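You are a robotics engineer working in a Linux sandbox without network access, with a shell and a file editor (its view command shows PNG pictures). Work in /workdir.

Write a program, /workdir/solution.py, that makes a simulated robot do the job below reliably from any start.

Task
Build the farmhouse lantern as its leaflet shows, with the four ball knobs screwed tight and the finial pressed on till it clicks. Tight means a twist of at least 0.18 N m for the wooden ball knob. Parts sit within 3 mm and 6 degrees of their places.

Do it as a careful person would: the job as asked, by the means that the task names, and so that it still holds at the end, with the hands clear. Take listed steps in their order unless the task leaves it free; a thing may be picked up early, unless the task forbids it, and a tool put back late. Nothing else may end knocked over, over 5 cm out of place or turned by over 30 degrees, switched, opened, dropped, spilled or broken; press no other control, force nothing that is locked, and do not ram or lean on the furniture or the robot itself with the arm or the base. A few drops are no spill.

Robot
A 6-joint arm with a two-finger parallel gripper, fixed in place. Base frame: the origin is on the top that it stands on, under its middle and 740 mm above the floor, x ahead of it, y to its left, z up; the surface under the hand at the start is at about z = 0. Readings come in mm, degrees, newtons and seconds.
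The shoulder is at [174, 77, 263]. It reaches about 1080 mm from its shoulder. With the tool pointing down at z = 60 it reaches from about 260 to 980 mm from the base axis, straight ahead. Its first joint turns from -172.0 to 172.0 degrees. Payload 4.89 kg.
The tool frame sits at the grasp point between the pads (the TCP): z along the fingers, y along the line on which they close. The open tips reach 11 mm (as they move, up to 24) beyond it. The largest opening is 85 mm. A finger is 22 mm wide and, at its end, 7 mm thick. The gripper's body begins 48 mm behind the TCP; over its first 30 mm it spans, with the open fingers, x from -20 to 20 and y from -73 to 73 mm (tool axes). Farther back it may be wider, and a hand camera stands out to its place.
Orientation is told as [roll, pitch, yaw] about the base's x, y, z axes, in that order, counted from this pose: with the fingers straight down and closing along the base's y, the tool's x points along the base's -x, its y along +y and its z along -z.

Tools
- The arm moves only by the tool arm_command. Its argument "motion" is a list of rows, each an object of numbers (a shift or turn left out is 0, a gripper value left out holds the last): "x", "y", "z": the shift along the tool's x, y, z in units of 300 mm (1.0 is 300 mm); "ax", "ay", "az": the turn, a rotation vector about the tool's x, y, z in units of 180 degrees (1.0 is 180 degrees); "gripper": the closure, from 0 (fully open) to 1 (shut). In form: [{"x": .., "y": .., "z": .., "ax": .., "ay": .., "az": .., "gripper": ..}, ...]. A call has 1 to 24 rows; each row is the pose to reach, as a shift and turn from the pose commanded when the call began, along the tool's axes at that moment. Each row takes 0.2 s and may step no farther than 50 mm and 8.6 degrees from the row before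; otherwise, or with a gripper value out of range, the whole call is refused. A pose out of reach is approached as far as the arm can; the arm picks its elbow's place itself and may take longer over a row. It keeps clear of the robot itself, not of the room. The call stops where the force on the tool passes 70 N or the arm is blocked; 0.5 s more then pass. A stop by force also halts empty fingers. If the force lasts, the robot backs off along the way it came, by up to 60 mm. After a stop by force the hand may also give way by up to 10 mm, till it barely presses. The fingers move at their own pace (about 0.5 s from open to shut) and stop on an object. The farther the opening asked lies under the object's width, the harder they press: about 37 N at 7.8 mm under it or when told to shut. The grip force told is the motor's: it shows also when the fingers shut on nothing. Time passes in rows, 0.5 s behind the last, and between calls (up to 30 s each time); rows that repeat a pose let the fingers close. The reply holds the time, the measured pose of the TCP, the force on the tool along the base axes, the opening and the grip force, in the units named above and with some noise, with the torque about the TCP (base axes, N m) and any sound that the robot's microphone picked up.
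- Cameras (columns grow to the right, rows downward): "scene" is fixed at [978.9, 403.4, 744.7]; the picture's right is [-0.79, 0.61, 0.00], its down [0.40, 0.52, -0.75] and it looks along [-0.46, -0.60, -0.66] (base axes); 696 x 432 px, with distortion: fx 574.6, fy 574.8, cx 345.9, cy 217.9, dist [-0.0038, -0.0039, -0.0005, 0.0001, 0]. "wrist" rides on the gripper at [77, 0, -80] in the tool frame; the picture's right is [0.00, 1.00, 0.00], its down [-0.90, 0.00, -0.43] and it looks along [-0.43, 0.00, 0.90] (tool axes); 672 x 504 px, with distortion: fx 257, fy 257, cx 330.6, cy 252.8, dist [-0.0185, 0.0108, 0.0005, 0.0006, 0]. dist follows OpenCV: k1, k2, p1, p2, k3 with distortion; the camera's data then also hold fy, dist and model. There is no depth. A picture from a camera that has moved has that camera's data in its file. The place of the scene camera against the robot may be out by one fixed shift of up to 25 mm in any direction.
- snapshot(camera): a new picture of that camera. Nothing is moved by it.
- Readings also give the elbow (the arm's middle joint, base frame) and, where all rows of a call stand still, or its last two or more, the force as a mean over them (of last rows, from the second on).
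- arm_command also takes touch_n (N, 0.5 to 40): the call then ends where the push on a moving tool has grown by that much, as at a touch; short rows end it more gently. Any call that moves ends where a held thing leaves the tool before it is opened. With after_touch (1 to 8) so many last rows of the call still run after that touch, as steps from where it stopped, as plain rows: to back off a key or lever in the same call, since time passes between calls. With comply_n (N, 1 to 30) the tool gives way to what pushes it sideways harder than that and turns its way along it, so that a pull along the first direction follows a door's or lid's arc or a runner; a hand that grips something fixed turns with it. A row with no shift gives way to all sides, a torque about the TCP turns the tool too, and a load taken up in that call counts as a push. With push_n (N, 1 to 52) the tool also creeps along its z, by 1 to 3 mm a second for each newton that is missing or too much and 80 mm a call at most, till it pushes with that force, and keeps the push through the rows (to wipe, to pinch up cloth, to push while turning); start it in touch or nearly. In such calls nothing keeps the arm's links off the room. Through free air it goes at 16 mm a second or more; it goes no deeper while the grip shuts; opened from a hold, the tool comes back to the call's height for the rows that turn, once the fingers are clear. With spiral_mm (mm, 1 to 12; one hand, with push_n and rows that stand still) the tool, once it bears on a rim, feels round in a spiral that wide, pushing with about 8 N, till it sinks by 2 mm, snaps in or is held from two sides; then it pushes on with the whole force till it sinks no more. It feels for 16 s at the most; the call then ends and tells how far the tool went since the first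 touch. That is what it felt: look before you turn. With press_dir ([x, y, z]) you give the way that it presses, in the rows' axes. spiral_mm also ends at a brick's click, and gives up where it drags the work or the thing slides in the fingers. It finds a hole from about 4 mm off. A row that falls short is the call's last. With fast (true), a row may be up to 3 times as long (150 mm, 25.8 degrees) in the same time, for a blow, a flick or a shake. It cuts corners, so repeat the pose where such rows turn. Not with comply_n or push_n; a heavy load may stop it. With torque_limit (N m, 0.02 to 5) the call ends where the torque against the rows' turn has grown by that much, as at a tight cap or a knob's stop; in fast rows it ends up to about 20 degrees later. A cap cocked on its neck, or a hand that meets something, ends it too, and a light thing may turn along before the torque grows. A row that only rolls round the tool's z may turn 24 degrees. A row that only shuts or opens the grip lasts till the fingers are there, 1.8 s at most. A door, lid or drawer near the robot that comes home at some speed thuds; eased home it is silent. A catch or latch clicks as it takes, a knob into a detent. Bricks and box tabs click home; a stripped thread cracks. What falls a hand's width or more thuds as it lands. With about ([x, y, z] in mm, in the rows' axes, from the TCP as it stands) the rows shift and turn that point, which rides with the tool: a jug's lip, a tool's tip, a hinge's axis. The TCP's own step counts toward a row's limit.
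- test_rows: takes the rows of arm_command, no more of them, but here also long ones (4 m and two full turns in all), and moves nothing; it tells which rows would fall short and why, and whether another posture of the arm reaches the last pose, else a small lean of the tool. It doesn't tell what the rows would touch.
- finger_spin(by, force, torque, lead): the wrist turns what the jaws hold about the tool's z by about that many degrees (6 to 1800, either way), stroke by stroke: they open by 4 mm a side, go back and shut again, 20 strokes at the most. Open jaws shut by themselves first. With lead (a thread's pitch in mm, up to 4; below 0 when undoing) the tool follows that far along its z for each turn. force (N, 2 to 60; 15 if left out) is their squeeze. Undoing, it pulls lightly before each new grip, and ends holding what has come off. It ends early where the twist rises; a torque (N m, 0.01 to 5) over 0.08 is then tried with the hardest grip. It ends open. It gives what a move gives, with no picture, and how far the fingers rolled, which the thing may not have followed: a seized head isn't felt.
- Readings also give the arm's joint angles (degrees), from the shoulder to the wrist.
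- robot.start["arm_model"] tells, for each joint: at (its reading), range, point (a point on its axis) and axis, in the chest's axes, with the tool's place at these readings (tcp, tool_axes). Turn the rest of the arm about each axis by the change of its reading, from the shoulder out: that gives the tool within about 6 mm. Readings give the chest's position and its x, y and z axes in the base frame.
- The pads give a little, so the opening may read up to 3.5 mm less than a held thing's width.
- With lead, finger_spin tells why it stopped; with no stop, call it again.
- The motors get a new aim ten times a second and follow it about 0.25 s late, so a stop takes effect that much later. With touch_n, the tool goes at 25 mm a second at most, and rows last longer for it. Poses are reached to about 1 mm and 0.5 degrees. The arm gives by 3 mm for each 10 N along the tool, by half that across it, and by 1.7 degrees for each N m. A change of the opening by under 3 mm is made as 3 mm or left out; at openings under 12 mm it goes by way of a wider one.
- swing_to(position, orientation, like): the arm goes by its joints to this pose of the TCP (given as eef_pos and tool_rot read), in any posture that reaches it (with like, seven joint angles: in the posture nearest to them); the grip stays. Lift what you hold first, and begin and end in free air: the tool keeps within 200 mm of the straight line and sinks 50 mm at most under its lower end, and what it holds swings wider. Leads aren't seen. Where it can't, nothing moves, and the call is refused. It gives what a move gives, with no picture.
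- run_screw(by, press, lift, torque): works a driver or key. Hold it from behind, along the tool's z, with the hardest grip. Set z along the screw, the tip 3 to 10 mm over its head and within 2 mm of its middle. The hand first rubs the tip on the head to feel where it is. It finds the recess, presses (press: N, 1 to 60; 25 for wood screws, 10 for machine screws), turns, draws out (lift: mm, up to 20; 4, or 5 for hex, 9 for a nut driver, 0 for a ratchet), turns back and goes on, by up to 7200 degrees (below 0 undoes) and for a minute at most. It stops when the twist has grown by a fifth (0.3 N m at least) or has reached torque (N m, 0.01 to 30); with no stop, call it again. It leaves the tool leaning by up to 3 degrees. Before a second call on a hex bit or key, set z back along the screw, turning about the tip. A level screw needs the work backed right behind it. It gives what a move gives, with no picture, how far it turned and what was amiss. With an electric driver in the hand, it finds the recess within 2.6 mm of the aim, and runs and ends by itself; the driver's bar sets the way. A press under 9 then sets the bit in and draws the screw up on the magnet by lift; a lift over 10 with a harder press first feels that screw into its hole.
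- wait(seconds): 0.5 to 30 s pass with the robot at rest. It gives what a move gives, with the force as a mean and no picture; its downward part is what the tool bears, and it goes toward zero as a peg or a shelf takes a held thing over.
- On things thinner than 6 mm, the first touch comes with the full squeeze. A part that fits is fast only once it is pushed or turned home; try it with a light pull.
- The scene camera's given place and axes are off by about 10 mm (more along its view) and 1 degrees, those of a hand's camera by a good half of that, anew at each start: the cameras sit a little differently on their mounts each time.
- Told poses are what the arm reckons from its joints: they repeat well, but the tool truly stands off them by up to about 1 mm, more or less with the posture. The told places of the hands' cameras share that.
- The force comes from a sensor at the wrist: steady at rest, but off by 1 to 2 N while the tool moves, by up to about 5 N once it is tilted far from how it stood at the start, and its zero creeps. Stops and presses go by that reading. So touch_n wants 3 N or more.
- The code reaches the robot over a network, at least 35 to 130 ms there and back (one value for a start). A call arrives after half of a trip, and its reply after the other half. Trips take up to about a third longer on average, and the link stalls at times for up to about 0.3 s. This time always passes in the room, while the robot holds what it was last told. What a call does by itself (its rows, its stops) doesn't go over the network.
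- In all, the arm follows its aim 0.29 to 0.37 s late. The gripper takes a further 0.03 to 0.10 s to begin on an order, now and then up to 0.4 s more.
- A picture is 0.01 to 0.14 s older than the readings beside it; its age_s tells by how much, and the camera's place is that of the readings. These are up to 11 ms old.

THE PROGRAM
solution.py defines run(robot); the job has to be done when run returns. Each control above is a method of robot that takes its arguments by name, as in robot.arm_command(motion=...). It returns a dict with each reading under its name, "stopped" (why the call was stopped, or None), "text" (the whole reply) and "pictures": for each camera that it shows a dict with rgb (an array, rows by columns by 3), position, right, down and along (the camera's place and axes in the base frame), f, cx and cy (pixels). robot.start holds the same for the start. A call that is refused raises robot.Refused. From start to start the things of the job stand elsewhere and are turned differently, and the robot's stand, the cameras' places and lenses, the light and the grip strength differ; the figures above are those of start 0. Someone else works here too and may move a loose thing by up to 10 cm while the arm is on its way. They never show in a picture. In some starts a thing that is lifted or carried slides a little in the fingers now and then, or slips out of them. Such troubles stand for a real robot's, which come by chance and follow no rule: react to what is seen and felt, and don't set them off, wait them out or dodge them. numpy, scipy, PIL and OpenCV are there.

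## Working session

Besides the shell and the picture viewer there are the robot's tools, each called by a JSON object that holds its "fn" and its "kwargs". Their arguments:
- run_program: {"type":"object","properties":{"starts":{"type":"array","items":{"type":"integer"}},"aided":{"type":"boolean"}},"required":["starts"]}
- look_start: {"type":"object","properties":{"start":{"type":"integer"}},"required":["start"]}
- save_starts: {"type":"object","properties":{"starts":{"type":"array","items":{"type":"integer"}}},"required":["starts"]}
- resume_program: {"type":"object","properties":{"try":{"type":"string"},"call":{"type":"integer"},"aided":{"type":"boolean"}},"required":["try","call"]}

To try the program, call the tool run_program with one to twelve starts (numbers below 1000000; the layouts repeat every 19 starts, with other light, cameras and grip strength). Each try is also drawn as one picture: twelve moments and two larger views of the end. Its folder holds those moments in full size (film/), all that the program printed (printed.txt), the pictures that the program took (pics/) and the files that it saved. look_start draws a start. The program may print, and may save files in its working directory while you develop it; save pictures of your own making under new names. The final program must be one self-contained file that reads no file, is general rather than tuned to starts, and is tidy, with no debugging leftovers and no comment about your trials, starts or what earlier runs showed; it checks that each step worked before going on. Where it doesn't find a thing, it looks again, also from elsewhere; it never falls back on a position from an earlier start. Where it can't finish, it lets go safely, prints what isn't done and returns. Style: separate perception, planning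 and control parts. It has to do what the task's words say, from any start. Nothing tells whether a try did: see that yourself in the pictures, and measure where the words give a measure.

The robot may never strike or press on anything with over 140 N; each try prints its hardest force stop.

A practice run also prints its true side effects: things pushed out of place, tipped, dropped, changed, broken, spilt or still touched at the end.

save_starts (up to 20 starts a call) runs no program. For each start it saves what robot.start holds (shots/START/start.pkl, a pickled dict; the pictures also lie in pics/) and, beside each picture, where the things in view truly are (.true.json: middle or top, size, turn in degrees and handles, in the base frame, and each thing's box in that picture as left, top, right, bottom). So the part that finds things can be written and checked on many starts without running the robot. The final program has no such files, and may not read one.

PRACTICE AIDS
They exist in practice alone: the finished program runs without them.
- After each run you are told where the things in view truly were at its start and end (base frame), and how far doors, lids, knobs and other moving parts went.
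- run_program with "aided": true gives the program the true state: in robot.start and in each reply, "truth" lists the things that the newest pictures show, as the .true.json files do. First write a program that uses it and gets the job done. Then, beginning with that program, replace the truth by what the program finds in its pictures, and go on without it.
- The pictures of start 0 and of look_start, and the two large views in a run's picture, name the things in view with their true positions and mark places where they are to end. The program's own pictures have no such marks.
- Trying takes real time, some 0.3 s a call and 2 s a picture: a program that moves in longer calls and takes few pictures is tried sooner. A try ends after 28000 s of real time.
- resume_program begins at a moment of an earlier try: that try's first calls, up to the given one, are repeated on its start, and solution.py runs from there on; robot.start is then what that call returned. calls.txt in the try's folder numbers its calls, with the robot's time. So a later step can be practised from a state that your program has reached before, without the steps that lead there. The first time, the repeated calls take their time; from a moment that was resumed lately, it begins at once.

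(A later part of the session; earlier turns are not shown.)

```bash
cd /workdir && cat src/40_arm.py src/50_job.py dev/debug.py dev/build.py dev/lg.sh
```

```text
# ======================================================================================================================
# Control
# ======================================================================================================================

class Arm:
    """Moves the hand, and keeps track of the pose that the robot was last told."""
    ROWS, ROW_TURN = 22, 7.6

    def __init__(self, robot):
        self.robot = robot
        self.note(robot.start)
        self.aim = self.tool
        self.camera = Camera(robot.start["pictures"]["wrist"], self.tool)

    def note(self, reply):
        self.reply, self.opening = reply, reply["opening"]
        self.tool = pose(reply["eef_pos"], Rotation.from_euler("xyz", reply["tool_rot"], degrees=True).as_matrix() @ FINGERS_DOWN)

    @property
    def yaw(self):
        return hand_yaw(self.tool)

    def rows(self, poses):
        return [dict(zip(("x", "y", "z", "ax", "ay", "az"), np.r_[step[:3, 3] / 300, turn_of(step) / 180].tolist()))
                for step in inv(self.aim) @ np.array(poses)]

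    def can_follow(self, keys):
        """Whether the robot finds the way through the key poses within its reach."""
        keys = keys[::-(len(keys) // 20 + 1)][::-1]
        text = self.robot.test_rows(motion=self.rows(keys))["text"]
        if "fall short" in text: trace("test", text, keys[-1][:3, 3])  #D
        return "fall short" not in text

    def send(self, poses, opening=None, **options):
        """Sends one call; gives the reason if the hand did not get to the last pose."""
        rows = self.rows(poses)
        if opening is not None:
            rows[0]["gripper"] = float(np.clip((FULL_OPENING - opening) / 86, 0, 1)) if opening else 1.0
        way = np.linalg.norm((poses[-1] - self.aim)[:3, 3])
        self.note(self.robot.arm_command(motion=rows, **options))
        self.aim = poses[-1]
        error = np.r_[(self.tool - self.aim)[:3, 3], turn_of(self.tool @ inv(self.aim))]
        stopped = self.reply["stopped"] or ("out of reach" if abs(error).max() > 3 and "out of reach" in self.reply["text"] else None)
        trace("rows", len(rows), opening, options, self.tool[:3, 3], "err", error, "F", self.reply["force"], "op", self.opening, stopped, extras(self.reply))  #D
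        if stopped or "push_n" in options or abs(error).max() > 3:
            self.aim = self.tool
        elif way > 1.5:
            self.aim = nudged(self.aim, error * np.repeat((0.25 if way < 100 else 0.6, 0.5), 3))
        return stopped

    def through(self, *keys, pace=45.0, opening=None, **options):
        """Goes in straight lines through the key poses, so many mm a row; gives the reason if it was stopped."""
        poses = [self.aim]
        for key in keys:
            step = np.r_[(key - poses[-1])[:3, 3], turn_of(key @ inv(poses[-1]))]
            count = int(np.ceil(max(np.linalg.norm(step[:3]) / pace, np.linalg.norm(step[3:]) / self.ROW_TURN) - 1e-3))
            poses += [nudged(poses[-1], step * share) for share in np.linspace(0, 1, count + 1)[1:]]
        poses = poses[1:] + [keys[-1]] * (1 if options else 2)
        for first in range(0, len(poses), self.ROWS):
            stopped = self.send(poses[first:first + self.ROWS], opening if first == 0 else None, **options)
            if stopped:
                return stopped
        return None

    def set_opening(self, opening):
        """Opens or shuts the fingers; 0 shuts them hard."""
        self.send([self.aim] * 2, opening)

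    def look(self):
        picture = self.robot.snapshot(camera="wrist")["pictures"]["wrist"]
        return View(self.camera, picture, self.tool[:3, 3], self.opening)

    def finger_spin(self, **options):
        self.note(self.robot.finger_spin(**options))
        self.aim = self.tool
        trace("spin", options, self.tool[:3, 3], self.yaw, "F", self.reply["force"], "M", self.reply["moment"], "op", self.opening, self.reply["stopped"], extras(self.reply))  #D
        return self.reply["text"]


# ======================================================================================================================
# The job
# ======================================================================================================================

TABLE_LOW, TABLE_HIGH = (-150, -600), (1050, 110)
SURVEY = [((600, -100, 290), 0, 0), ((830, -100, 270), 0, 0), ((800, -330, 270), 0, 0), ((800, -350, 270), -70, 0),
          ((600, -370, 290), -90, 0), ((400, -370, 290), -90, 0), ((190, -400, 290), -110, 0), ((130, -400, 290), -170, 0),
          ((300, -280, 290), -180, 0), ((500, -200, 290), -180, 0), ((500, -200, 290), -90, 25), ((500, -250, 290), 0, -20),
          ((400, -130, 290), 70, 0), ((680, -130, 290), 90, 0)]
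SEARCH_PLACES = [np.array([x, y, FLOORS[1]]) for x in (30, 280, 540, 800) for y in (-480, -260, -40) if x > 100 or y < -300]
SEARCH_REACH = 180.0
PROBES = [(0, 0), (0, 0), (1.3, 0), (-1.3, 0), (0, 1.3), (0, -1.3), (2.6, 0), (-2.6, 0)]


class Builder:
    def __init__(self, robot):
        self.arm, self.chain = Arm(robot), Chain(robot.start)
        self.room = None
        self.held = None          # the part in the hand, in the tool's frame
        self.width = None         # the opening at which it was gripped
        self.last_place = None    # where a part was last handled

    # ---- moving ----

    def move(self, *keys, **options):
        """Goes through the key poses; tells whether a touch ended the move."""
        stopped = self.arm.through(*keys, **options)
        if self.held and self.arm.opening < self.width - 5:
            name, self.held, self.last_place = self.held.shape.name, None, self.arm.tool[:3, 3] * (1, 1, 0)
            raise Trouble(f"the {name} slipped out of the fingers")
        if stopped and "touch_n" not in options or stopped == "out of reach":
            raise Trouble(f"the arm was stopped: {stopped}")
        return bool(stopped)

    def travel(self, goal, opening=None, then=None):
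        """Goes over everything to a pose, if the robot can get there and on to a further one."""
        arm = self.arm
        keys = self.room.route(arm.aim, goal, max(arm.opening, opening or 0), self.held)
        ends = [goal] if then is None else [goal, then]
        if not arm.can_follow(keys[:-1] + ends):
            self.room.shunned.append((ends[-1], 2))
            raise Trouble("a pose is out of the robot's reach")
        self.move(*keys, opening=opening)

    # ---- looking ----

    def survey(self):
        """Looks over the whole table, calibrates the camera and finds the kit."""
        arm, views = self.arm, []
        self.move(shifted(arm.tool, max(300 - arm.tool[2, 3], 0) * EZ))
        for place, yaw, lean in SURVEY:
            self.move(pose(place, hand_down(yaw, lean)))
            views.append(arm.look())
        specks = calibrate(arm.camera, views)
        balance_colours(arm.camera, views, TABLE_LOW, TABLE_HIGH)
        parts = find_parts(views, TABLE_LOW, TABLE_HIGH, KIT)
        if not any(part.shape is BASE for part in parts):
            raise Trouble("the base was not found")
        parts = [examine(part, best_views(part, views, 8), parts) if part.shape is BASE else part for part in parts]
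        for _ in range(3):
            refine_mount(arm.camera, [(part, best_views(part, views, 8)) for part in parts if part.score > 0.55], parts)
            parts = [fit(part, best_views(part, views, 8), stiffness(3, 3), (3, 2), parts) for part in parts]
        fixtures = Fixtures(Chart(views, TABLE_LOW, TABLE_HIGH), specks, [part for part in parts if part.shape in (BASE, ROOF)])
        self.room = Room(self.chain, fixtures, [tidied(part) for part in parts])
        self.last_place = self.room.base.middle
        trace("survey", *[show(part) for part in self.room.parts], sep="\n")  #D

    def look_at(self, place, count, distance):
        views = []
        for tool in look_poses(self.room, place, self.arm.yaw, count, distance):
            try:
                self.travel(tool, FULL_OPENING)
                views.append(self.arm.look())
            except Trouble:
                self.withdraw()
        return views

    def recheck(self, part, views):
        """Puts a new fit of a loose part in the place of the old one; strikes the part out if it is not there."""
        room = self.room
        room.loose.remove(part)
        seen = examine(part, views, room.near(part.middle, 150))
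        trace("examine", show(part), "->", show(seen), len(views))  #D
        sketch(views[-1], [seen], room.near(part.middle, 150), views[:-1])  #D
        if not credible(seen):
            return None
        room.loose.append(seen)
        return seen

    def look_about(self, place):
        """Takes stock of the loose parts round a place."""
        room, views = self.room, self.look_at(place, 4, 210)
        for part in list(room.loose):
            if np.linalg.norm((part.middle - place)[:2]) < SEARCH_REACH and len(best_views(part, views)) > 1:
                self.recheck(part, best_views(part, views))
        found = find_parts(views, place[:2] - SEARCH_REACH, place[:2] + SEARCH_REACH, room.missing(), room.parts)
        trace("look about", place, [show(part) for part in found])  #D
        room.loose += [part for part in found if credible(part)]

    def find(self, step):
        """A loose part for the step, seen from close by; the table is searched if none is where it was."""
        places = [self.last_place] + sorted(SEARCH_PLACES, key=lambda place: np.linalg.norm(place - self.last_place))
        for _ in range(2 * len(places)):
            part = easiest(self.room, step, self.arm.yaw)
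            if part:
                place = part.at(min(part.shape.height / 2, 25))
                views = self.look_at(place, 3 if part.shape is KNOB else 2, 125 + part.shape.radius / 3)
                seen = self.recheck(part, views) if len(views) > 1 else part
                if seen:
                    return seen
                self.look_about(place * (1, 1, 0))
            elif places:
                self.look_about(places.pop(0))
        raise Trouble(f"no {step.shape.name} was found")

    def sight(self):
        """Sees the held part and the lantern in one picture."""
        arm, room = self.arm, self.room
        view = arm.look()
        held = fit(self.held.moved(view.tool), [view], stiffness((3, 1, 1.5), (0.7, 3, 0.7), view.tool), (14, 7, 4, 2, 2))
        base = fit(room.base, [view], stiffness((3, 3, 0.5), (0.3, 0.3, 2)), (8, 4, 2, 2), room.lantern[1:] + [held])
        now = held.moved(inv(view.tool))
        trace("sight held %.2f" % held.score, now.pose[:3, 3], (now.pose - self.held.pose)[:3, 3], turn_of(now.pose @ inv(self.held.pose)), "base %.2f" % base.score, (base.at(178) - room.base.at(178)), turn_of(base.pose @ inv(room.base.pose)))  #D
        sketch(view, [held, base], room.lantern[1:] + [held])  #D
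        self.held, room.base = now, base

    # ---- handling ----

    def take(self, part, grasp):
        arm, room, name = self.arm, self.room, part.shape.name
        tool = part.pose @ grasp.hand
        self.travel(backed(tool, APPROACH), grasp.opening, tool)
        view = arm.look()
        seen = fit(part, [view], stiffness((4, 4, 0.5), (0.7, 0.7, 4)), (8, 4, 2, 2), room.without(part).near(part.middle, 150))
        trace("pregrasp", show(part), "->", show(seen))  #D
        sketch(view, [seen])  #D
        if seen.score < 0.55 * part.score or np.linalg.norm(seen.middle - part.middle) > 4:
            raise Trouble(f"the {name} is no longer where it was")
        part.pose, self.last_place = seen.pose, seen.middle * (1, 1, 0)
        tool = part.pose @ grasp.hand
        self.move(backed(tool, 35))
        if self.move(tool, pace=10, touch_n=5) and np.linalg.norm((arm.tool - tool)[:3, 3]) > 2.5:
            room.shunned.append((tool, 1))
            raise Trouble(f"the fingers met something on the way to the {name}")
        arm.set_opening(0)
        if not -5 < arm.opening - grasp.width < 3:
            raise Trouble(f"the {name} was missed")
        room.loose.remove(part)
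        self.held, self.width = Part(part.shape, inv(grasp.hand)), arm.opening
        self.held.pose[[0, 2], 3] = (inv(arm.tool) @ part.pose)[[0, 2], 3]
        self.move(shifted(arm.aim, 25 * EZ), pace=15)

    def release(self, spare):
        self.arm.set_opening(self.width + spare)
        self.held = None
        self.move(backed(self.arm.aim, 12), backed(self.arm.aim, APPROACH), pace=30)

    def set_down(self, down):
        """Sets the held part down on the mat."""
        tool = down.pose @ inv(self.held.pose)
        self.travel(shifted(tool, 30 * EZ), then=tool)
        self.move(shifted(tool, -4 * EZ), pace=6, touch_n=4)
        trace("down", (self.arm.tool - tool)[:3, 3])  #D
        self.release(10)
        if down.shape is RAIL:
            down = resting(RAIL, spin(EZ, heading(down.pose[:3, 0])), down.middle * (1, 1, 0) + FLOORS[1] * EZ)
        self.room.loose.append(tidied(Part(down.shape, down.pose, 1.0)))
        self.last_place = down.middle * (1, 1, 0)

    def withdraw(self):
        """Gets the empty hand out from between things."""
        arm = self.arm
        if arm.tool[2, 3] < ROD_TOP + 80:
            arm.set_opening(min(arm.opening + 10, FULL_OPENING))
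            arm.through(backed(arm.aim, 40), shifted(backed(arm.aim, 40), 30 * EZ), pace=20)

    def fetch(self, step):
        """Takes a part for the step in the hand, after standing it up or moving it if need be."""
        for _ in range(5):
            part = self.find(step)
            plan = plan_pick(self.room, part, step, self.arm.yaw)
            if plan is None:
                raise Trouble(f"the hand can't get at the {step.shape.name}")
            grasp, down = plan
            trace("plan", show(part), "merit %.0f" % grasp.merit, "lean %.0f" % angle_between((part.pose @ grasp.hand)[:3, 2], -EZ), down and show(down))  #D
            self.take(part, grasp)
            if down is None:
                return
            self.set_down(down)
        raise Trouble(f"the {step.shape.name} does not stay as it is set down")

    def plan_seat(self, step):
        plan = seating(self.room, step, self.held, self.arm.yaw)
        if plan is None:
            raise Trouble(f"the hand has no room to set the {step.shape.name} on")
        return plan

    def insert(self, step):
        """Threads the held part on and lowers it as far as the hand can go; gives how far it is over its seat."""
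        room = self.room
        tool, short = self.plan_seat(step)
        self.travel(shifted(tool, max(step.rise, ROD_TOP - step.seat[2, 3] - 40) * room.base.axis) @ pose(step.view_from),
                    then=shifted(tool, short * room.base.axis))
        if step.entry < ROD_TOP:
            self.sight()
        for probe in PROBES:
            tool, up = self.plan_seat(step)[0], room.base.axis
            self.move(shifted(tool, step.rise * up) @ pose(step.view_from), pace=30)
            self.sight()
            tool, short = self.plan_seat(step)
            aim, up = tool @ pose((*probe, 0)), room.base.axis
            self.move(shifted(aim, (step.rise + 14) * up), shifted(aim, (step.rise + 5) * up))
            trace("offset above", (inv(room.seat(step).pose) @ self.arm.tool @ self.held.pose)[:3, 3], short)  #D
            self.move(shifted(aim, (short - 2) * up), pace=5, touch_n=5)
            left = (self.arm.tool - tool)[:3, 3] @ up
            trace("left", left, "rise", step.rise, (inv(room.seat(step).pose) @ self.arm.tool @ self.held.pose)[:3, 3])  #D
            if left < short + min(step.rise / 2, 6) or step.shape in (KNOB, FINIAL):
                return left
            self.move(shifted(aim, (step.rise + 10) * up), pace=20)
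        raise Trouble(f"the {step.shape.name} does not go on")

    def set_on(self, step):
        arm, room = self.arm, self.room
        left = self.insert(step)
        start = arm.tool
        if step.shape is KNOB:
            for _ in range(4):
                arm.finger_spin(by=1440, force=15, torque=0.25, lead=1.0)
                trace("left", left + (arm.tool - start)[:3, 3] @ room.base.axis)  #D
                sketch(arm.look(), [room.seat(step)])  #D
                if "twist" in arm.reply["text"]:
                    break
        if step.shape is FINIAL:
            for push in (10, 20, 30, 36):
                arm.send([arm.aim] * 8, push_n=push)
                trace("left", left + (arm.tool - start)[:3, 3] @ room.base.axis)  #D
                if "click" in arm.reply["text"]:
                    break
        self.release(10)
        view = arm.look()
        seen = fit(room.seat(step), [view], stiffness((1, 1, 4), 2, room.base.pose), (8, 4, 2, 2), room.lantern)
        trace("placed %.2f" % seen.score, (inv(room.seat(step).pose) @ seen.pose)[:3, 3], angle_between(seen.axis, room.base.axis))  #D
        sketch(view, [seen], room.lantern)  #D
        room.built.append(step)

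    def build(self):
        if self.room is None:
            self.survey()
        for step in leaflet_steps()[len(self.room.built):]:
            checkpoint(self, step)  #D
            for attempt in range(5):
                try:
                    self.fetch(step)
                    self.set_on(step)
                    break
                except Trouble as trouble:
                    trace("TROUBLE", trouble)  #D
                    if self.held or attempt == 4:
                        raise
                    self.withdraw()


def run(robot):
    builder = Builder(robot)
    resume(builder)  #D
    try:
        builder.build()
    except Trouble as trouble:
        print(trouble)


# ---- development only ----
import pickle, time, traceback
np.set_printoptions(precision=2, suppress=True, linewidth=220)
_D = dict(log=None, calls=[], sk=[], t0=time.time())
def trace(*a, **k):
    if _D['log'] is None: _D['log'] = open(_D.get('dir', '.') + '/log.txt', 'w')
    print('[%d]' % len(_D['calls']), *[round(x, 2) if isinstance(x, float) else x for x in a], **k, file=_D['log']); _D['log'].flush()
def extras(r):
    return [x for x in r['text'].split('\n') if x.split(':')[0] not in ('clock', 'eef_pos', 'tool_rot', 'force', 'moment', 'opening', 'finger_force', 'joint angles', 'elbow', 'chest position', 'chest axes', "joints allow a turn about the tool's z of", 'mean force')] or ''
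def show(p):
    return '%s %s tilt %.1f hd %.1f sc %.2f' % (p.shape.name, p.middle.round(1), angle_between(p.axis, EZ), heading(p.axis) if p.axis[2] < .8 else heading(p.pose[:, 0]), p.score)
def sketch(view, parts, others=(), more=()):
    ims = []
    for v in [*more, view]:
        im = cv2.resize(v.rgb, None, fx=2, fy=2, interpolation=cv2.INTER_CUBIC)
        for p, c in zip(parts, [(0, 255, 0), (255, 0, 255), (255, 255, 0)] * 9):
            P = visible_outline(p, v, [o for o in others if o is not p])[0]
            for x, y in (v.project(P) if len(P) else ()): cv2.circle(im, (int((2 * x + .5) * 8), int((2 * y + .5) * 8)), 6, c, -1, shift=3)
        if len(more):
            h = int(np.clip(parts[0].shape.radius * 3.5, 110, 240)); c = np.clip(2 * v.project(parts[0].middle), h, (1344 - h, 1008 - h)).astype(int)
            im = im[c[1] - h:c[1] + h, c[0] - h:c[0] + h]
        ims.append(im)
    _D['k'] = _D.get('k', 0) + 1 if _D.get('last') == len(_D['calls']) else 0; _D['last'] = len(_D['calls'])
    cv2.imwrite(_D.get('dir', '.') + '/sk%03d%s.jpg' % (len(_D['calls']), '_%d' % _D['k'] if _D['k'] else ''), np.hstack(ims)[..., ::-1], [1, 85])
RESUME = None
def _flat(p): return (p.shape.name, p.pose, p.score)
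def _part(n, p, s): return Part(next(x for x in KIT if x.name == n), p, s)
def checkpoint(b, step):
    trace('=====', len(b.room.built), step.shape.name, step.seat[:3, 3], 'clock', b.arm.reply['clock'])
    f = dict(b.room.fixtures.__dict__); f['chart'] = None
    if not _D.get('fx'): pickle.dump((f, b.arm.camera.__dict__, b.chain.__dict__), open(_D.get('dir', '.') + '/ck.pkl', 'wb')); _D['fx'] = 1
    pickle.dump((len(b.room.built), _flat(b.room.base), [_flat(p) for p in b.room.loose], b.arm.aim, b.last_place, b.arm.camera.mount, b.room.shunned), open(_D.get('dir', '.') + '/ck%03d.pkl' % len(_D['calls']), 'wb'))
def load_state(d, call, b):
    f, cam, ch = pickle.load(open(d + '/ck.pkl', 'rb'))
    n, base, loose, aim, last, mount, shunned = pickle.load(open(d + '/ck%03d.pkl' % call, 'rb'))
    fx = Fixtures.__new__(Fixtures); fx.__dict__.update(f); b.arm.camera.__dict__.update(cam); b.chain.__dict__.update(ch); b.arm.camera.mount = mount
    b.room = Room(b.chain, fx, [_part(*p) for p in [base] + loose]); b.room.built = leaflet_steps()[:n]; b.arm.aim, b.last_place, b.room.shunned = aim, last, shunned
def resume(b):
    if RESUME: load_state(*RESUME, b); _D['calls'] += [None] * RESUME[1]
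class _Rec:
    def __init__(s, robot): s.robot, s.start, s.Refused = robot, robot.start, robot.Refused
    def __getattr__(s, name):
        def call(**k):
            r = getattr(s.robot, name)(**k); c = dict(r)
            c['pictures'] = {n: {**p, 'rgb': cv2.imencode('.png', p['rgb'])[1]} for n, p in r.get('pictures', {}).items()}
            _D['calls'].append((name, k, c)); return r
        return call
_run = run
def run(robot):
    if RESUME: robot.start = {**pickle.load(open('/workdir/shots/0/start.pkl', 'rb')), **{k: v for k, v in robot.start.items() if k != 'pictures'}}
    try: _run(_Rec(robot))
    except Exception: trace(traceback.format_exc()); print(traceback.format_exc()[-600:])
    trace('END real', time.time() - _D['t0'], 'cpu', time.process_time())
    if 'dir' not in _D: pickle.dump((robot.start, _D['calls']), open('calls.pkl', 'wb'))
import glob,sys,re
src=''.join(open(f).read() for f in sorted(glob.glob('/workdir/src/*.py')))
if 'final' in sys.argv: src=''.join(l for l in src.splitlines(True) if not l.rstrip().endswith('#D'))
else: src+=open('/workdir/dev/debug.py').read()+''.join(open(f).read() if f.endswith('.py') else 'RESUME = (%r, %d)\n'%('/workdir/runs/'+f.split(':')[0],int(f.split(':')[1])) for f in sys.argv[1:])
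compile(src,'solution.py','exec'); open('/workdir/solution.py','w').write(src); print(len(src.splitlines()),'lines')
#!/bin/bash
grep -v "rows .* None *$" /workdir/runs/$1/log.txt | grep -v "offset above" | sed 's/  */ /g; s/the force on the tool changed by as much as was asked/TOUCH/g; s/; the commanded pose now lies on the row.s line, as far along as the tool got//' | cut -c1-${2:-230}
```

```bash
cd /workdir && cat src/20_camera.py src/21_fit.py src/23_fixtures.py
```

```text
# ======================================================================================================================
# Perception
# ======================================================================================================================

class Camera:
    """The hand camera: its lens, its place on the hand and its colour cast."""

    def __init__(self, picture, tool):
        self.focal = np.array([picture["f"], picture.get("fy", picture["f"])], float)
        self.centre = np.array([picture["cx"], picture["cy"]], float)
        self.dist = np.array(picture.get("dist", np.zeros(5)), float)
        self.size = np.array(picture["rgb"].shape[1::-1])
        self.told_mount = pose(CAMERA_PLACE, tool[:3, :3].T @ self.told_axes(picture))
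        self.mount = self.told_mount
        self.cast = np.zeros(3, np.float32)

    @staticmethod
    def told_axes(picture):
        return Rotation.from_matrix(np.c_[picture["right"], picture["down"], picture["along"]]).as_matrix()

    def pixels(self, local):
        """Pixels of points given in the camera's frame; those out of its field go far outside the picture."""
        xy = local[..., :2] / np.maximum(local[..., 2:], 1e-3)
        xy = np.clip(xy, -2.5, 2.5)
        x, y = xy[..., 0], xy[..., 1]
        k1, k2, p1, p2, k3 = self.dist
        r2 = x * x + y * y
        gain = 1 + r2 * (k1 + r2 * (k2 + r2 * k3))
        bent = np.stack([x * gain + 2 * p1 * x * y + p2 * (r2 + 2 * x * x),
                         y * gain + p1 * (r2 + 2 * y * y) + 2 * p2 * x * y], -1)
        return bent * self.focal + self.centre

    def rays(self, pixels):
        matrix = np.array([[self.focal[0], 0, self.centre[0]], [0, self.focal[1], self.centre[1]], [0, 0, 1]])
        xy = cv2.undistortPoints(np.asarray(pixels, float).reshape(-1, 1, 2), matrix, self.dist)[:, 0]
        return np.c_[xy, np.ones(len(xy))]


class View:
    """One picture of the hand camera, with the pose of the hand that took it."""

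    def __init__(self, camera, picture, place, opening):
        self.camera = camera
        self.rgb = np.ascontiguousarray(picture["rgb"])
        self.tool = pose(place, camera.told_axes(picture) @ camera.told_mount[:3, :3].T)
        self.opening = opening
        self.smooth = cv2.GaussianBlur(self.rgb.astype(np.float32), (0, 0), 0.6)
        self._free = self._tones = None

    def refresh(self):
        self._free = self._tones = None

    @property
    def frame(self):
        return self.tool @ self.camera.mount

    @property
    def eye(self):
        return self.frame[:3, 3]

    def project(self, points):
        return self.camera.pixels(apply(inv(self.frame), points))

    def rays(self, pixels):
        return unit(self.camera.rays(pixels) @ self.frame[:3, :3].T)

    @property
    def tones(self):
        """Log brightness, redness and yellowness, freed of the colour cast."""
        if self._tones is None:
            log = np.log(self.smooth + 12.0) - self.camera.cast
            r, g, b = log[..., 0], log[..., 1], log[..., 2]
            self._tones = np.dstack([(r + g + b) / 3, r - g, g - b])
        return self._tones

    @property
    def free(self):
        """1 where the picture is not hidden by the hand itself."""
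        if self._free is None:
            mask = np.ones(self.rgb.shape[:2], np.uint8)
            for block in finger_blocks(self.opening):
                outline = self.camera.pixels(apply(inv(self.camera.mount), block))
                cv2.fillConvexPoly(mask, cv2.convexHull(np.round(outline).astype(np.int32)), 0)
            mask[[0, -1]] = mask[:, [0, -1]] = 0
            self._free = cv2.erode(mask, np.ones((5, 5), np.uint8))
        return self._free

    def sample(self, pixels, image=None):
        pixels = np.asarray(pixels, np.float32)
        grid = pixels if pixels.ndim == 3 else pixels[:, None]
        out = cv2.remap(self.tones if image is None else image, grid, None, cv2.INTER_LINEAR)
        return out if pixels.ndim == 3 else out[:, 0]

    def sees(self, pixels):
        return self.sample(pixels, self.free) > 0


def matched_rays(views):
    """Pairs of rays (in the camera's frame) that see the same speck of the room in two views."""
    sift = cv2.SIFT_create(1200, contrastThreshold=0.012, enable_precise_upscale=True)
    found = []
    for view in views:
        mask = cv2.erode(view.free, np.ones((41, 41), np.uint8))
        marks, looks = sift.detectAndCompute(cv2.cvtColor(view.rgb, cv2.COLOR_RGB2GRAY), mask)
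        found.append((view.camera.rays([m.pt for m in marks]), looks) if len(marks) > 8 else None)
    matcher, pairs = cv2.BFMatcher(), []
    for i, j in itertools.combinations(range(len(views)), 2):
        if found[i] and found[j]:
            for best, second in matcher.knnMatch(found[i][1], found[j][1], k=2):
                if best.distance < 0.72 * second.distance:
                    pairs.append((i, j, *found[i][0][best.queryIdx], *found[j][0][best.trainIdx]))
    return np.array(pairs).reshape(-1, 8)


def calibrate(camera, views):
    """Finds where the camera truly sits on the hand; gives the specks that it located on the way."""
    pairs = matched_rays(views)
    tools = np.array([view.tool for view in views])

    def meet(step, pairs):
        frames = tools @ nudged(camera.told_mount, step)
        first, second = frames[pairs[:, 0].astype(int)], frames[pairs[:, 1].astype(int)]
        a = np.einsum("nij,nj->ni", first[:, :3, :3], pairs[:, 2:5])
        b = np.einsum("nij,nj->ni", second[:, :3, :3], pairs[:, 5:8])
        across, apart = np.cross(a, b), second[:, :3, 3] - first[:, :3, 3]
        square = (across ** 2).sum(1) + 1e-12
        far_a = (np.cross(apart, b) * across).sum(1) / square
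        far_b = (np.cross(apart, a) * across).sum(1) / square
        miss = (apart * across).sum(1) / np.sqrt(square) / (np.hypot(far_a, far_b) + 1e-6) * camera.focal[0]
        return miss, first[:, :3, 3] + far_a[:, None] * a

    miss, specks = meet(np.zeros(6), pairs)
    pairs = pairs[(abs(miss) < 16) & (specks[:, 2] > -50) & (specks[:, 2] < 280)]
    if len(pairs) < 60:
        raise Trouble("the hand camera could not be calibrated")
    step = np.zeros(6)
    for scale in (4.0, 1.2, 0.35):
        step = least_squares(lambda s: meet(s, pairs)[0], step, loss="cauchy", f_scale=scale).x
    miss, specks = meet(step, pairs)
    on_table = pairs[(abs(miss) < 0.6) & (abs(specks[:, 2]) < 4.5)]
    step = least_squares(lambda s: np.r_[meet(s, pairs)[0], 0.1 * meet(s, on_table)[1][:, 2]], step,
                         loss="cauchy", f_scale=0.35).x
    camera.mount = nudged(camera.told_mount, step)
    for view in views:
        view.refresh()
    miss, specks = meet(step, pairs)
    return specks[abs(miss) < 0.6]


SIGHT_STEPS = np.array([2.0, 4, 7, 11, 16, 22, 29, 37, 46, 57, 70, 85, 103, 125, 150])


@dataclass
class Evidence:
    """The edges that pictures show next to a part's outline."""
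    offsets: np.ndarray       # pixels from the outline, three candidates for each point
    strengths: np.ndarray
    by_part: np.ndarray       # how the outline's points move in the picture when the part is nudged
    by_mount: np.ndarray      # the same for the camera's mount
    source: np.ndarray        # which view each point is from

    def weigh(self, moved, blur):
        """For each point: how well an edge supports it, and where that edge is."""
        likely = self.strengths * np.exp(-0.5 * ((self.offsets - moved[:, None]) / blur) ** 2)
        total = likely.sum(1)
        return total / (total + 0.15), (likely * self.offsets).sum(1) / (total + 1e-9)

    def score(self, moved):
        """The share of the outline that lies on edges, averaged with that share for its worst level direction."""
        support = (self.strengths * np.exp(-0.5 * ((self.offsets - moved[:, None]) / 0.8) ** 2)).max(1)
        shifts = self.by_part[:, :2]
        shares = np.linalg.eigvals(np.linalg.solve(shifts.T @ shifts + 1e-6 * np.eye(2), shifts.T * support @ shifts))
        return float((support.mean() + shares.real.min()) / 2 * len(support) / (len(support) + 5))


def visible_outline(part, view, others=()):
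    eye = view.eye
    points, tangents = part.shape.edges(apply(inv(part.pose), eye))
    points, tangents = apply(part.pose, points), tangents @ part.pose[:3, :3].T
    if len(points):
        keep = view.sees(view.project(points))
        points, tangents = points[keep], tangents[keep]
    if len(points):
        towards = unit(eye - points)
        sight = points[:, None] + towards[:, None] * SIGHT_STEPS[:, None]
        keep = abs((towards * tangents).sum(1)) < 0.97
        keep &= part.distance(sight[:, SIGHT_STEPS < part.shape.height + part.shape.radius]).min(1) > -0.35
        for other in others:
            if other is not part:
                keep &= other.distance(sight).min(1) > 0.5
        points, tangents = points[keep], tangents[keep]
    return points, tangents


def gather(part, views, span, others=()):
    """Looks for edges within span pixels of the part's outline."""
    steps = np.arange(-span - 1, span + 1.01, 0.5)
    rows = []
    for index, view in enumerate(views):
        points, tangents = visible_outline(part, view, others)
        if len(points) < 6:
            continue
        pixels = view.project(points)
        slopes = (view.project(points[:, None] + 0.1 * np.eye(3)) - pixels[:, None]) / 0.1
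        along = unit(np.einsum("nk,nkj->nj", tangents, slopes))
        across = along[:, ::-1] * (1, -1)
        line = pixels[:, None] + across[:, None] * steps[:, None]
        colour = np.mean([view.sample(line + side * along[:, None], view.smooth) for side in (-1, 0, 1)], axis=0)
        change = (colour[:, 2:] - colour[:, :-2]) / (colour.mean((1, 2), keepdims=True) + 25)
        grey = change.mean(2)
        edge = np.sqrt(grey ** 2 + 1.5 * ((change - grey[..., None]) ** 2).sum(2)) * view.sees(line[:, 1:-1])
        before, here, after = edge[:, :-2], edge[:, 1:-1], edge[:, 2:]
        peaks = np.where((here > before) & (here >= after) & (before * after > 0), here, 0)
        offsets = steps[2:-2] + 0.25 * (before - after) / np.minimum(before - 2 * here + after, -1e-6)
        best = np.argsort(-peaks, axis=1)[:, :3]
        peaks = np.take_along_axis(peaks, best, 1) ** 2
        shift = np.einsum("nkj,nj->nk", slopes, across)
        turning = np.radians(1.0)
        rows.append((np.clip(np.take_along_axis(offsets, best, 1), -99, 99), peaks / (peaks + 0.04 ** 2),
                     np.c_[shift, np.cross(points - part.pose[:3, 3], shift) * turning],
                     -np.c_[shift @ view.tool[:3, :3], np.cross(points - view.eye, shift) @ view.tool[:3, :3] * turning],
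                     np.full(len(points), index)))
    return Evidence(*(np.concatenate(column) for column in zip(*rows))) if rows else None


def stiffness(shift, turn, frame=None):
    """How firmly a fit is held to its first guess, given the guess's doubts along and about the frame's axes."""
    axes = np.kron(np.eye(2), np.eye(3) if frame is None else frame[:3, :3])
    return axes @ np.diag(1 / np.r_[np.broadcast_to(shift, 3), np.broadcast_to(turn, 3)] ** 2) @ axes.T


def fit(part, views, held_by, spans=(5, 3, 2), others=()):
    """The part, moved till its outline lies on the edges in the views; its score tells how well (0 to 1)."""
    guess, part = part.pose, Part(part.shape, part.pose)
    for span in spans:
        evidence = gather(part, views, span, others)
        if evidence is None:
            return Part(part.shape, guess)
        astray = np.r_[part.pose[:3, 3] - guess[:3, 3], turn_of(part.pose @ inv(guess))]
        step = np.zeros(6)
        for blur in np.geomspace(span / 2, max(span / 6, 0.5), 7):
            weight, offset = evidence.weigh(evidence.by_part @ step, blur)
            weighted = evidence.by_part.T * weight * 0.5
            step = np.linalg.solve(weighted @ evidence.by_part + held_by, weighted @ offset - held_by @ astray)
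        part = Part(part.shape, nudged(part.pose, step), evidence.score(evidence.by_part @ step))
    return part


def refine_mount(camera, sightings, others):
    """Improves the camera's calibration from parts that were each fitted in several views: (part, views) pairs."""
    normal, pull = stiffness(1.5, 0.2), np.zeros(6)
    for part, views in sightings:
        evidence = gather(part, views, 2, others)
        if evidence is not None:
            weight, offset = evidence.weigh(np.zeros(len(evidence.offsets)), 0.6)
            slopes = np.c_[evidence.by_mount, evidence.by_part]
            both, right = slopes.T * weight @ slopes, slopes.T * weight @ offset
            share = both[:6, 6:] @ np.linalg.inv(both[6:, 6:] + stiffness(5.0, 2.0))
            normal += both[:6, :6] - share @ both[6:, :6]
            pull += right[:6] - share @ right[6:]
    camera.mount = nudged(camera.mount, np.linalg.solve(normal, pull))


class Fixtures:
    """What stands on the table besides the kit: the mat, the leaflet and any other clutter."""
    CLUTTER_HEIGHT, LEAFLET_HEIGHT = 45.0, 310.0

    def __init__(self, chart, specks, large_parts):
        self.chart = chart
        tones = chart.tones(10.0)
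        seen = np.isfinite(tones[..., 0])
        tones = np.nan_to_num(tones)
        floor = np.dstack([chart.grid, np.full(seen.shape, FLOORS[1])])
        for part in large_parts:
            seen &= part.distance(floor) > 15
        self.mat_frame, self.mat_half = self.find_mat(seen & (abs(tones + (0.3, 0, 0)) < (0.45, 0.05, 0.08)).all(2))
        odd = seen & (abs(tones[..., 1:] - TABLE_TONE[1:]) > 0.075).any(2) & (self.inside_mat(floor) < -4)
        odd = cv2.morphologyEx(odd.astype(np.uint8), cv2.MORPH_CLOSE, np.ones((7, 7)))
        self.clutter = cv2.morphologyEx(odd, cv2.MORPH_OPEN, np.ones((31, 31))) > 0
        leaflet = self.find_leaflet(specks)
        tops = floor[::4, ::4][self.clutter[::4, ::4]]
        if len(leaflet):
            tops = tops[np.linalg.norm(tops[:, None, :2] - leaflet[::7, :2], axis=2).min(1) > 25]
        mat = Block(2 * self.mat_half, 0, FLOORS[1]).surface(4.0)
        self.points = np.vstack([leaflet, apply(self.mat_frame, mat[mat[:, 2] == FLOORS[1]])]
                                + [tops * (1, 1, 0) + z * EZ for z in (20, self.CLUTTER_HEIGHT)])

    def find_mat(self, grey):
        """The rectangle of the large grey patches: its frame and its half sides."""
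        labels, _ = ndimage.label(cv2.morphologyEx(grey.astype(np.uint8), cv2.MORPH_OPEN, np.ones((11, 11))))
        cells = self.chart.grid[(labels > 0) & (np.bincount(labels.ravel())[labels] > 8000)]
        bins = np.arange(-1500, 1500, 0.5)

        def profiles(yaw):
            return [ndimage.gaussian_filter1d(np.histogram(along, bins)[0].astype(float), 4)
                    for along in (cells @ spin(EZ, yaw)[:2, :2]).T]

        yaw = max(np.arange(-45, 45, 0.5), key=lambda angle: sum((np.diff(p) ** 2).sum() for p in profiles(angle)))
        limits = np.array([bins[np.flatnonzero(p > 0.15 * p.max())[[0, -1]]] for p in profiles(yaw)])
        return pose(rot=spin(EZ, yaw)) @ pose((*limits.mean(1), 0)), np.diff(limits)[:, 0] / 2

    def find_leaflet(self, specks):
        """Points on the leaning leaflet, from the plane of the specks on it and from its foot in the chart."""
        specks = specks[(specks[:, 2] > 25) & self.clutter[self.chart.cell(specks)]]
        if len(specks) < 20:
            return np.zeros((0, 3))
        triples = specks[np.random.default_rng(0).integers(len(specks), size=(400, 3))]
        normals = unit(np.cross(triples[:, 1] - triples[:, 0], triples[:, 2] - triples[:, 0]))
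        agree = abs(specks @ normals.T - (normals * triples[:, 0]).sum(1)) < 3
        specks = specks[agree[:, np.argmax(agree.sum(0) * (abs(normals[:, 2]) < 0.7) * normals.any(1))]]
        middle = specks.mean(0)
        normal = np.linalg.svd(specks - middle, full_matrices=False)[2][2]
        along = unit(np.cross(EZ, normal))
        up = np.cross(normal, along) / np.cross(normal, along)[2]
        line = middle - up * middle[2] + np.arange(-350, 351, 5.0)[:, None] * along
        covered = self.clutter[self.chart.cell(line + 20 * unit(up * (1, 1, 0)))]
        covered[len(line) // 2] = True
        line = line[max(np.argmax(covered) - 1, 0):len(line) - np.argmax(covered[::-1]) + 1]
        return (line[:, None] + np.arange(0, self.LEAFLET_HEIGHT, 5.0)[:, None] * up).reshape(-1, 3)

    def inside_mat(self, points):
        return (self.mat_half - abs(apply(inv(self.mat_frame), points)[..., :2])).min(-1)

    def floor(self, points):
        return np.where(self.inside_mat(points) > 0, FLOORS[1], FLOORS[0])
```

```bash
cd /workdir && cat src/22_search.py dev/lib.py dev/t8.py dev/all.sh; ls runs runs/013_start4 | head -100 | tr '\n' ' '
```

```text
class Chart:
    """The views laid flat on level planes over a region: what lies in such a plane is sharp there."""
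    STEP = 1.5

    def __init__(self, views, low, high):
        self.views, self.low = views, np.array(low, float)
        x, y = (np.arange(a, b, self.STEP) for a, b in zip(low, high))
        self.grid = np.dstack(np.meshgrid(x, y))
        self._edges, self._tones = {}, {}

    def cell(self, place):
        column, row = np.round((np.asarray(place)[..., :2] - self.low) / self.STEP).astype(int).T
        return np.clip(row, 0, len(self.grid) - 1), np.clip(column, 0, self.grid.shape[1] - 1)

    def layers(self, height):
        """For each view: the window of the chart that it sees steeply, its tones there and their weight."""
        for view in self.views:
            reach = 1.25 * (view.eye[2] - height)
            rows, columns = self.cell([view.eye[:2] - reach, view.eye[:2] + reach])
            window = np.s_[rows[0]:rows[1] + 1, columns[0]:columns[1] + 1]
            grid = self.grid[window]
            if min(grid.shape[:2]) > 8:
                points = np.dstack([grid, np.full(grid.shape[:2], height)])
                pixels = view.project(points)
                steepness = unit(view.eye - points)[..., 2]
                seen = cv2.erode(view.sample(pixels, view.free), np.ones((5, 5), np.uint8))
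                yield window, view.sample(pixels), (seen * np.maximum(steepness - 0.62, 0) ** 1.5).astype(np.float32)

    def edges(self, height):
        """Edge strength and direction (as a doubled angle), averaged over the views."""
        if height not in self._edges:
            total, weights = np.zeros(self.grid.shape[:2], np.complex64), np.full(self.grid.shape[:2], 0.02, np.float32)
            for window, tones, weight in self.layers(height):
                slope = (cv2.Sobel(tones, -1, 1, 0) + 1j * cv2.Sobel(tones, -1, 0, 1)) / 8
                doubled = (slope ** 2).sum(2)
                total[window] += weight * doubled / (abs(doubled) + 0.045 ** 2)
                weights[window] += weight
            self._edges[height] = total / weights
        return self._edges[height]

    def tones(self, height):
        """Tones averaged over the views; not a number where nothing was seen."""
        if height not in self._tones:
            total, weights = np.zeros((*self.grid.shape[:2], 3), np.float32), np.zeros((*self.grid.shape[:2], 1), np.float32)
            for window, tones, weight in self.layers(height):
                total[window] += weight[..., None] * tones
                weights[window] += weight[..., None]
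            self._tones[height] = total / np.where(weights > 1e-3, weights, np.nan)
        return self._tones[height]

    def matches(self, rest, count):
        """Parts that rest so, at the places where the chart looks most like them."""
        best, which, choices = np.zeros(self.grid.shape[:2], np.float32), np.zeros(self.grid.shape[:2], int), []
        for floor in FLOORS:
            edges = self.edges(5.0 * round((floor + rest.mark) / 5.0))
            for yaw in rest.yaws:
                part = rest.part((0, 0), floor, yaw)
                stencil = self.stencil(part, floor + rest.mark)
                likeness = cv2.filter2D(edges.real, -1, stencil.real) + cv2.filter2D(edges.imag, -1, stencil.imag)
                which[likeness > best] = len(choices)
                best = np.maximum(best, likeness)
                choices.append((floor, yaw))
        tones = np.nan_to_num(self.tones(5.0 * round((FLOORS[1] + rest.mark) / 5.0)), nan=9.0)
        best *= rest.shape.resembles(cv2.blur(tones, (int(0.5 * rest.width / self.STEP) | 1,) * 2))
        apart = int(rest.width / self.STEP) | 1
        rows, columns = np.nonzero((best == cv2.dilate(best, np.ones((apart, apart)))) & (best > 0.12))
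        order = np.argsort(-best[rows, columns])[:count]
        return [rest.part(self.grid[cell], *choices[which[cell]]) for cell in zip(rows[order], columns[order])]

    def stencil(self, part, height):
        """The part's outline near that height as seen from above, drawn the way edges() draws edges."""
        points, tangents = part.shape.edges(apply(inv(part.pose), (30.0, 20.0, 3000.0)))
        points, tangents = apply(part.pose, points), tangents @ part.pose[:3, :3].T
        keep = (abs(points[:, 2] - height) < 9) & (abs(tangents[:, 2]) < 0.7)
        half = int(abs(points[keep, :2]).max() / self.STEP) + 4
        stencil = np.zeros((2 * half + 1, 2 * half + 1), np.complex64)
        columns, rows = (np.round(points[keep, :2] / self.STEP).astype(int) + half).T
        np.add.at(stencil, (rows, columns), np.exp(2j * np.arctan2(tangents[keep, 0], -tangents[keep, 1])) / keep.sum())
        return ndimage.gaussian_filter(stencil, 0.7)


def balance_colours(camera, views, low, high):
    """Takes the grey mat as the measure of all colours."""
    tones = Chart(views, low, high).tones(FLOORS[1]).reshape(-1, 3)
    tones = tones[np.isfinite(tones[:, 0])]
    warmth = tones[:, 1] + tones[:, 2]
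    greys = tones[warmth < np.percentile(warmth, 40)]
    light, red, yellow = np.median(greys[greys[:, 0] > np.median(greys[:, 0]) - 0.15], axis=0)
    camera.cast = camera.cast + np.float32(light + np.array([2 * red + yellow, yellow - red, -red - 2 * yellow]) / 3)
    for view in views:
        view.refresh()


def best_views(part, views, count=5):
    """The views that show the part largest."""
    corners = part.middle + 0.6 * part.shape.radius * np.array([EX, -EX, EY, -EY, 0 * EZ])
    showing = [view for view in views if view.sees(view.project(corners)).sum() >= 4]
    return sorted(showing, key=lambda view: np.linalg.norm(view.eye - part.middle))[:count]


def colour_match(part, views, others=()):
    """How well the colour inside the part's outline suits its shape (0 to 1)."""
    tones = []
    for view in views:
        points = visible_outline(part, view, others)[0]
        if len(points) >= 6:
            points = (points + points[np.arange(len(points)) * 7 % len(points)]) / 2
            pixels = view.project(points[part.distance(points) < 0.5])
            if len(pixels):
                tones.append(view.sample(pixels)[view.sees(pixels)])
    return float(part.shape.resembles(np.median(np.vstack(tones), axis=0))) if tones else 0.0


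def overlaps(first, second):
    return bool(min(first.distance(second.middle[None])[0] - min(second.shape.radius, 12),
                    second.distance(first.middle[None])[0] - min(first.shape.radius, 12)) < -5
                or np.linalg.norm((first.middle - second.middle)[:2]) < 15)


def tidied(part):
    """The same part in a plainer frame: right way up where both ends are alike; if round, square or with y level."""
    if part.shape in (RAIL, SPINDLE) and part.axis[2] < 0:
        part = Part(part.shape, part.pose @ pose((0, 0, part.shape.height), spin(EX, 180)), part.score)
    if part.shape in GRIPS and GRIPS[part.shape].turns is ROUND:
        square = np.radians(part.tilt) * part.shape.radius < 3.5 and np.radians(part.tilt) * part.shape.height < 8
        rot = np.eye(3) if square else spin(EZ, heading(part.axis)) @ spin(EY, part.tilt)
        part = part.turned(rot @ part.pose[:3, :3].T, part.middle)
    return part


def variants(part):
    """Ways in which a roughly fitted part may truly lie: a knob on any facet, the others rocked by the mat's edge."""
    if part.shape is KNOB:
        return [part.turned(spin(EZ, yaw) @ spin(EY, roll) @ part.pose[:3, :3].T, part.middle)
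                for roll in (0, 54, 90, 130, 180) for yaw in range(0, 360, 30 if roll % 180 else 360)]
    along = level(heading(part.pose[:3, 0] if abs(part.pose[2, 0]) < 0.7 else part.axis))
    rocks = [spin(np.cross(EZ, way), side * np.degrees(9 / np.ptp(part.surface @ way)))
             for way in (along, np.cross(EZ, along)) for side in (-1, 1)]
    pivot = np.array([*part.middle[:2], 15.0])
    return [part.turned(rock, pivot).moved(pose(lift * EZ)) for rock in [np.eye(3)] + rocks for lift in (0, -4, 4)]


def examine(part, views, others):
    """The best fit of a part near its last known pose, in views from several sides."""
    rough = fit(part, views, stiffness(4, 2), (10, 5, 3), others)
    best = max((fit(guess, views, stiffness(4, 5), (6, 3, 2), others) for guess in variants(rough)),
               key=lambda option: option.score)
    best.score *= colour_match(best, views, others) ** 0.25
    return tidied(best)


def credible(part):
    """Whether the part's fit is good enough to believe in it; a bare wooden knob is faint on a wooden table."""
    return part.score > (0.3 if part.shape is KNOB else 0.45)


def find_parts(views, low, high, wanted, known=()):
    """Searches a region for so many parts of each wanted shape, apart from the known ones."""
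    chart, candidates = Chart(views, low, high), []
    for rest in RESTS:
        for guess in chart.matches(rest, wanted[rest.shape] + 3) if wanted.get(rest.shape) else ():
            if not any(overlaps(guess, other) for other in known):
                near = best_views(guess, views)
                part = fit(guess, near, stiffness(5.0, (5.0, 5.0, 8.0)), (6, 4, 2, 2), known)
                part.score *= colour_match(part, near, known) ** 0.25
                candidates.append(part)
    found = []
    for part in sorted(candidates, key=lambda candidate: -candidate.score):
        if (part.score > 0.3 and sum(other.shape is part.shape for other in found) < wanted[part.shape]
                and not any(overlaps(part, other) for other in found)):
            found.append(part)
    return [tidied(part) for part in found]
import glob,pickle,json,os,sys,time
src=''.join(open(f).read() for f in sorted(glob.glob('/workdir/src/*.py')))
src+=open('/workdir/dev/debug.py').read()
open('/tmp/_all.py','w').write(src)
exec(compile(src,'/tmp/_all.py','exec'))
_D['dir']='/tmp/replay';os.makedirs('/tmp/replay',exist_ok=True)
np.set_printoptions(precision=2,suppress=True,linewidth=170)
def survey_dir(i): return [d for d in glob.glob(f'/workdir/runs/00[567]_start{i}')][0]
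def start_camera(i):
    s=pickle.load(open(f'/workdir/shots/{i%19}/start.pkl','rb'))
    return Camera(s['pictures']['wrist'],pose(s['eef_pos'],Rotation.from_euler('xyz',s['tool_rot'],degrees=True).as_matrix()@FINGERS_DOWN))
def load_old(d,cam):
    V=[]
    for p in pickle.load(open(d+'/log.pkl','rb')):
        if p['cam']!='wrist': continue
        p['rgb']=cv2.imdecode(p['png'],1); v=View(cam,p,p['eef'],p['opening']); v.tag=p['tag']; V.append(v)
    return V
def survey(i):
    cam=start_camera(i); V=load_old(survey_dir(i),cam); f=f'/workdir/dev/cal{i}.pkl'
    if os.path.exists(f): cam.mount,sp=pickle.load(open(f,'rb'))
    else:
        sp=calibrate(cam,V); pickle.dump((cam.mount,sp),open(f,'wb'))
    return cam,V,sp
def truth(i):
    return json.load(open(f'/workdir/shots/{i%19}/pics/000_scene.true.json'))['things']
def save(name,rgb): cv2.imwrite(f'/workdir/v/{name}.png',np.ascontiguousarray(np.clip(rgb,0,255).astype(np.uint8)[...,::-1]))
def tile(ims,n):
    h=max(i.shape[0] for i in ims);w=max(i.shape[1] for i in ims)
    ims=[np.pad(i,((0,h-i.shape[0]),(0,w-i.shape[1]),(0,0))) for i in ims]
    ims+= [np.zeros_like(ims[0])]*(-len(ims)%n)
    return np.vstack([np.hstack(ims[k:k+n]) for k in range(0,len(ims),n)])
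def crop(v,c,r,n=330,parts=(),others=(),gamma=1,col=(0,255,0)):
    c=np.array(c,float);d=unit(c-v.eye);a=np.cross(d,EZ) if abs(d[2])<.995 else EX;a=unit(a);b=np.cross(d,a)
    u,w=np.meshgrid(np.linspace(-r,r,n),np.linspace(-r,r,n))
    o=cv2.remap(v.rgb,v.project(c+u[...,None]*a+w[...,None]*b).astype('f4'),None,cv2.INTER_CUBIC)
    o=(255*(o/255.)**gamma).astype(np.uint8)
    for p in parts:
        P=visible_outline(p,v,others)[0]-v.eye;P=P*((c-v.eye)@d/(P@d))[:,None]+v.eye-c
        for x,y in zip(P@a,P@b): cv2.circle(o,(int(((x+r)/2/r*(n-1))*8),int(((y+r)/2/r*(n-1))*8)),7,col,-1,shift=3)
    return o
def lying(shape,c,h,mid=None):
    R=align(EZ,level(h));return Part(shape,pose(np.array(c)-R[:,2]*(mid or shape.height/2),R))

byname={s.name:s for s in KIT}
def found(i,V):
    f=f'/workdir/dev/found{i}.pkl'
    if os.path.exists(f): return [Part(byname[n],p,s) for n,p,s in pickle.load(open(f,'rb'))]
    F=find_parts(V,(-150,-600),(1050,110),KIT); pickle.dump([(p.shape.name,p.pose,p.score) for p in F],open(f,'wb')); return F
exec(open('/workdir/dev/lib.py').read())
lo,hi=TABLE_LOW,TABLE_HIGH
def make_room(i):
    cam,V,sp=survey(i); balance_colours(cam,V,lo,hi); F=found(i,V)
    st=pickle.load(open(f'/workdir/shots/{i}/start.pkl','rb'))
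    room=Room(Chain(st),Fixtures(Chart(V,lo,hi),sp,[p for p in F if p.shape in (BASE,ROOF)]),F)
    room.base=examine(room.base,best_views(room.base,V),[])
    room.loose=[examine(p,best_views(p,V),[]) if abs(room.fixtures.inside_mat(p.middle))<p.shape.radius and p.shape is not KNOB else p for p in room.loose]
    return room
for i in map(int,sys.argv[1:]):
    room=make_room(i)
    out=[];t=time.time();yaw=0
    for step in leaflet_steps():
        m='';hand=None
        for k in range(4):
            p=easiest(room,step,yaw)
            if not p: m+='NONE';break
            n=len(look_poses(room,p.middle,yaw,2,125))
            if n<2: m+='LOOK%d'%n
            plan=plan_pick(room,p,step,yaw); room.loose.remove(p)
            if not plan: m+='NOPLAN(%s)'%show(p);break
            g,d=plan
            if not d: m+='%.0f'%g.merit; hand=g.hand; break
            m+='>%d(%.0f,l%d)'%(d.tilt,g.merit,angle_between((p.pose@g.hand)[:3,2],-EZ))
            if p.shape is RAIL: d=resting(RAIL,spin(EZ,heading(d.pose[:,0])),d.middle*(1,1,0)+9*EZ)
            d.score=.8;room.loose.append(tidied(d))
        if hand is not None:
            tool,short=seating(room,step,Part(step.shape,inv(hand)),yaw); m+='/%d'%short if short else ''; yaw=hand_yaw(tool)
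        out.append(step.shape.name[:2]+m); room.built.append(step)
    print(i,'%.0fs'%(time.time()-t),*out,flush=True)
#!/bin/bash
export OMP_NUM_THREADS=1 OPENBLAS_NUM_THREADS=1
python $1 0 1 2 3 4 5 6 7 8 9 > /tmp/a.txt 2>&1 & python $1 10 11 12 13 14 15 16 17 18 > /tmp/b.txt 2>&1; wait; cat /tmp/a.txt /tmp/b.txt
runs: 002_start0 003_start4 004_start18 005_start1 006_start0 006_start2 006_start3 006_start4 006_start5 006_start6 006_start7 006_start8 006_start9 007_start10 007_start11 007_start12 007_start13 007_start14 007_start15 007_start16 007_start17 007_start18 008_start12 009_start4 010_start4 011_start4 012_start4 013_start4  runs/013_start4: calls.pkl calls.txt ck.pkl ck029.pkl ck052.pkl ck075.pkl ck097.pkl ck119.pkl ck141.pkl ck163.pkl ck186.pkl ck209.pkl ck247.pkl ck357.pkl film film.png log.txt pics printed.txt sk035.jpg sk038.jpg sk045.jpg sk047.jpg sk052.jpg sk058.jpg sk061.jpg sk068.jpg sk070.jpg sk075.jpg sk081.jpg sk084.jpg sk092.jpg sk097.jpg sk103.jpg sk106.jpg sk114.jpg sk119.jpg sk125.jpg sk128.jpg sk136.jpg sk141.jpg sk147.jpg sk150.jpg sk158.jpg sk163.jpg sk169.jpg sk172.jpg sk180.jpg sk186.jpg sk192.jpg sk195.jpg sk203.jpg sk209.jpg sk215.jpg sk218.jpg sk230.jpg sk233.jpg sk241.jpg sk247.jpg sk295.jpg sk306.jpg sk325.jpg sk340.jpg sk343.jpg sk351.jpg sk357.jpg sk363.jpg sk366.jpg solution.py 
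```

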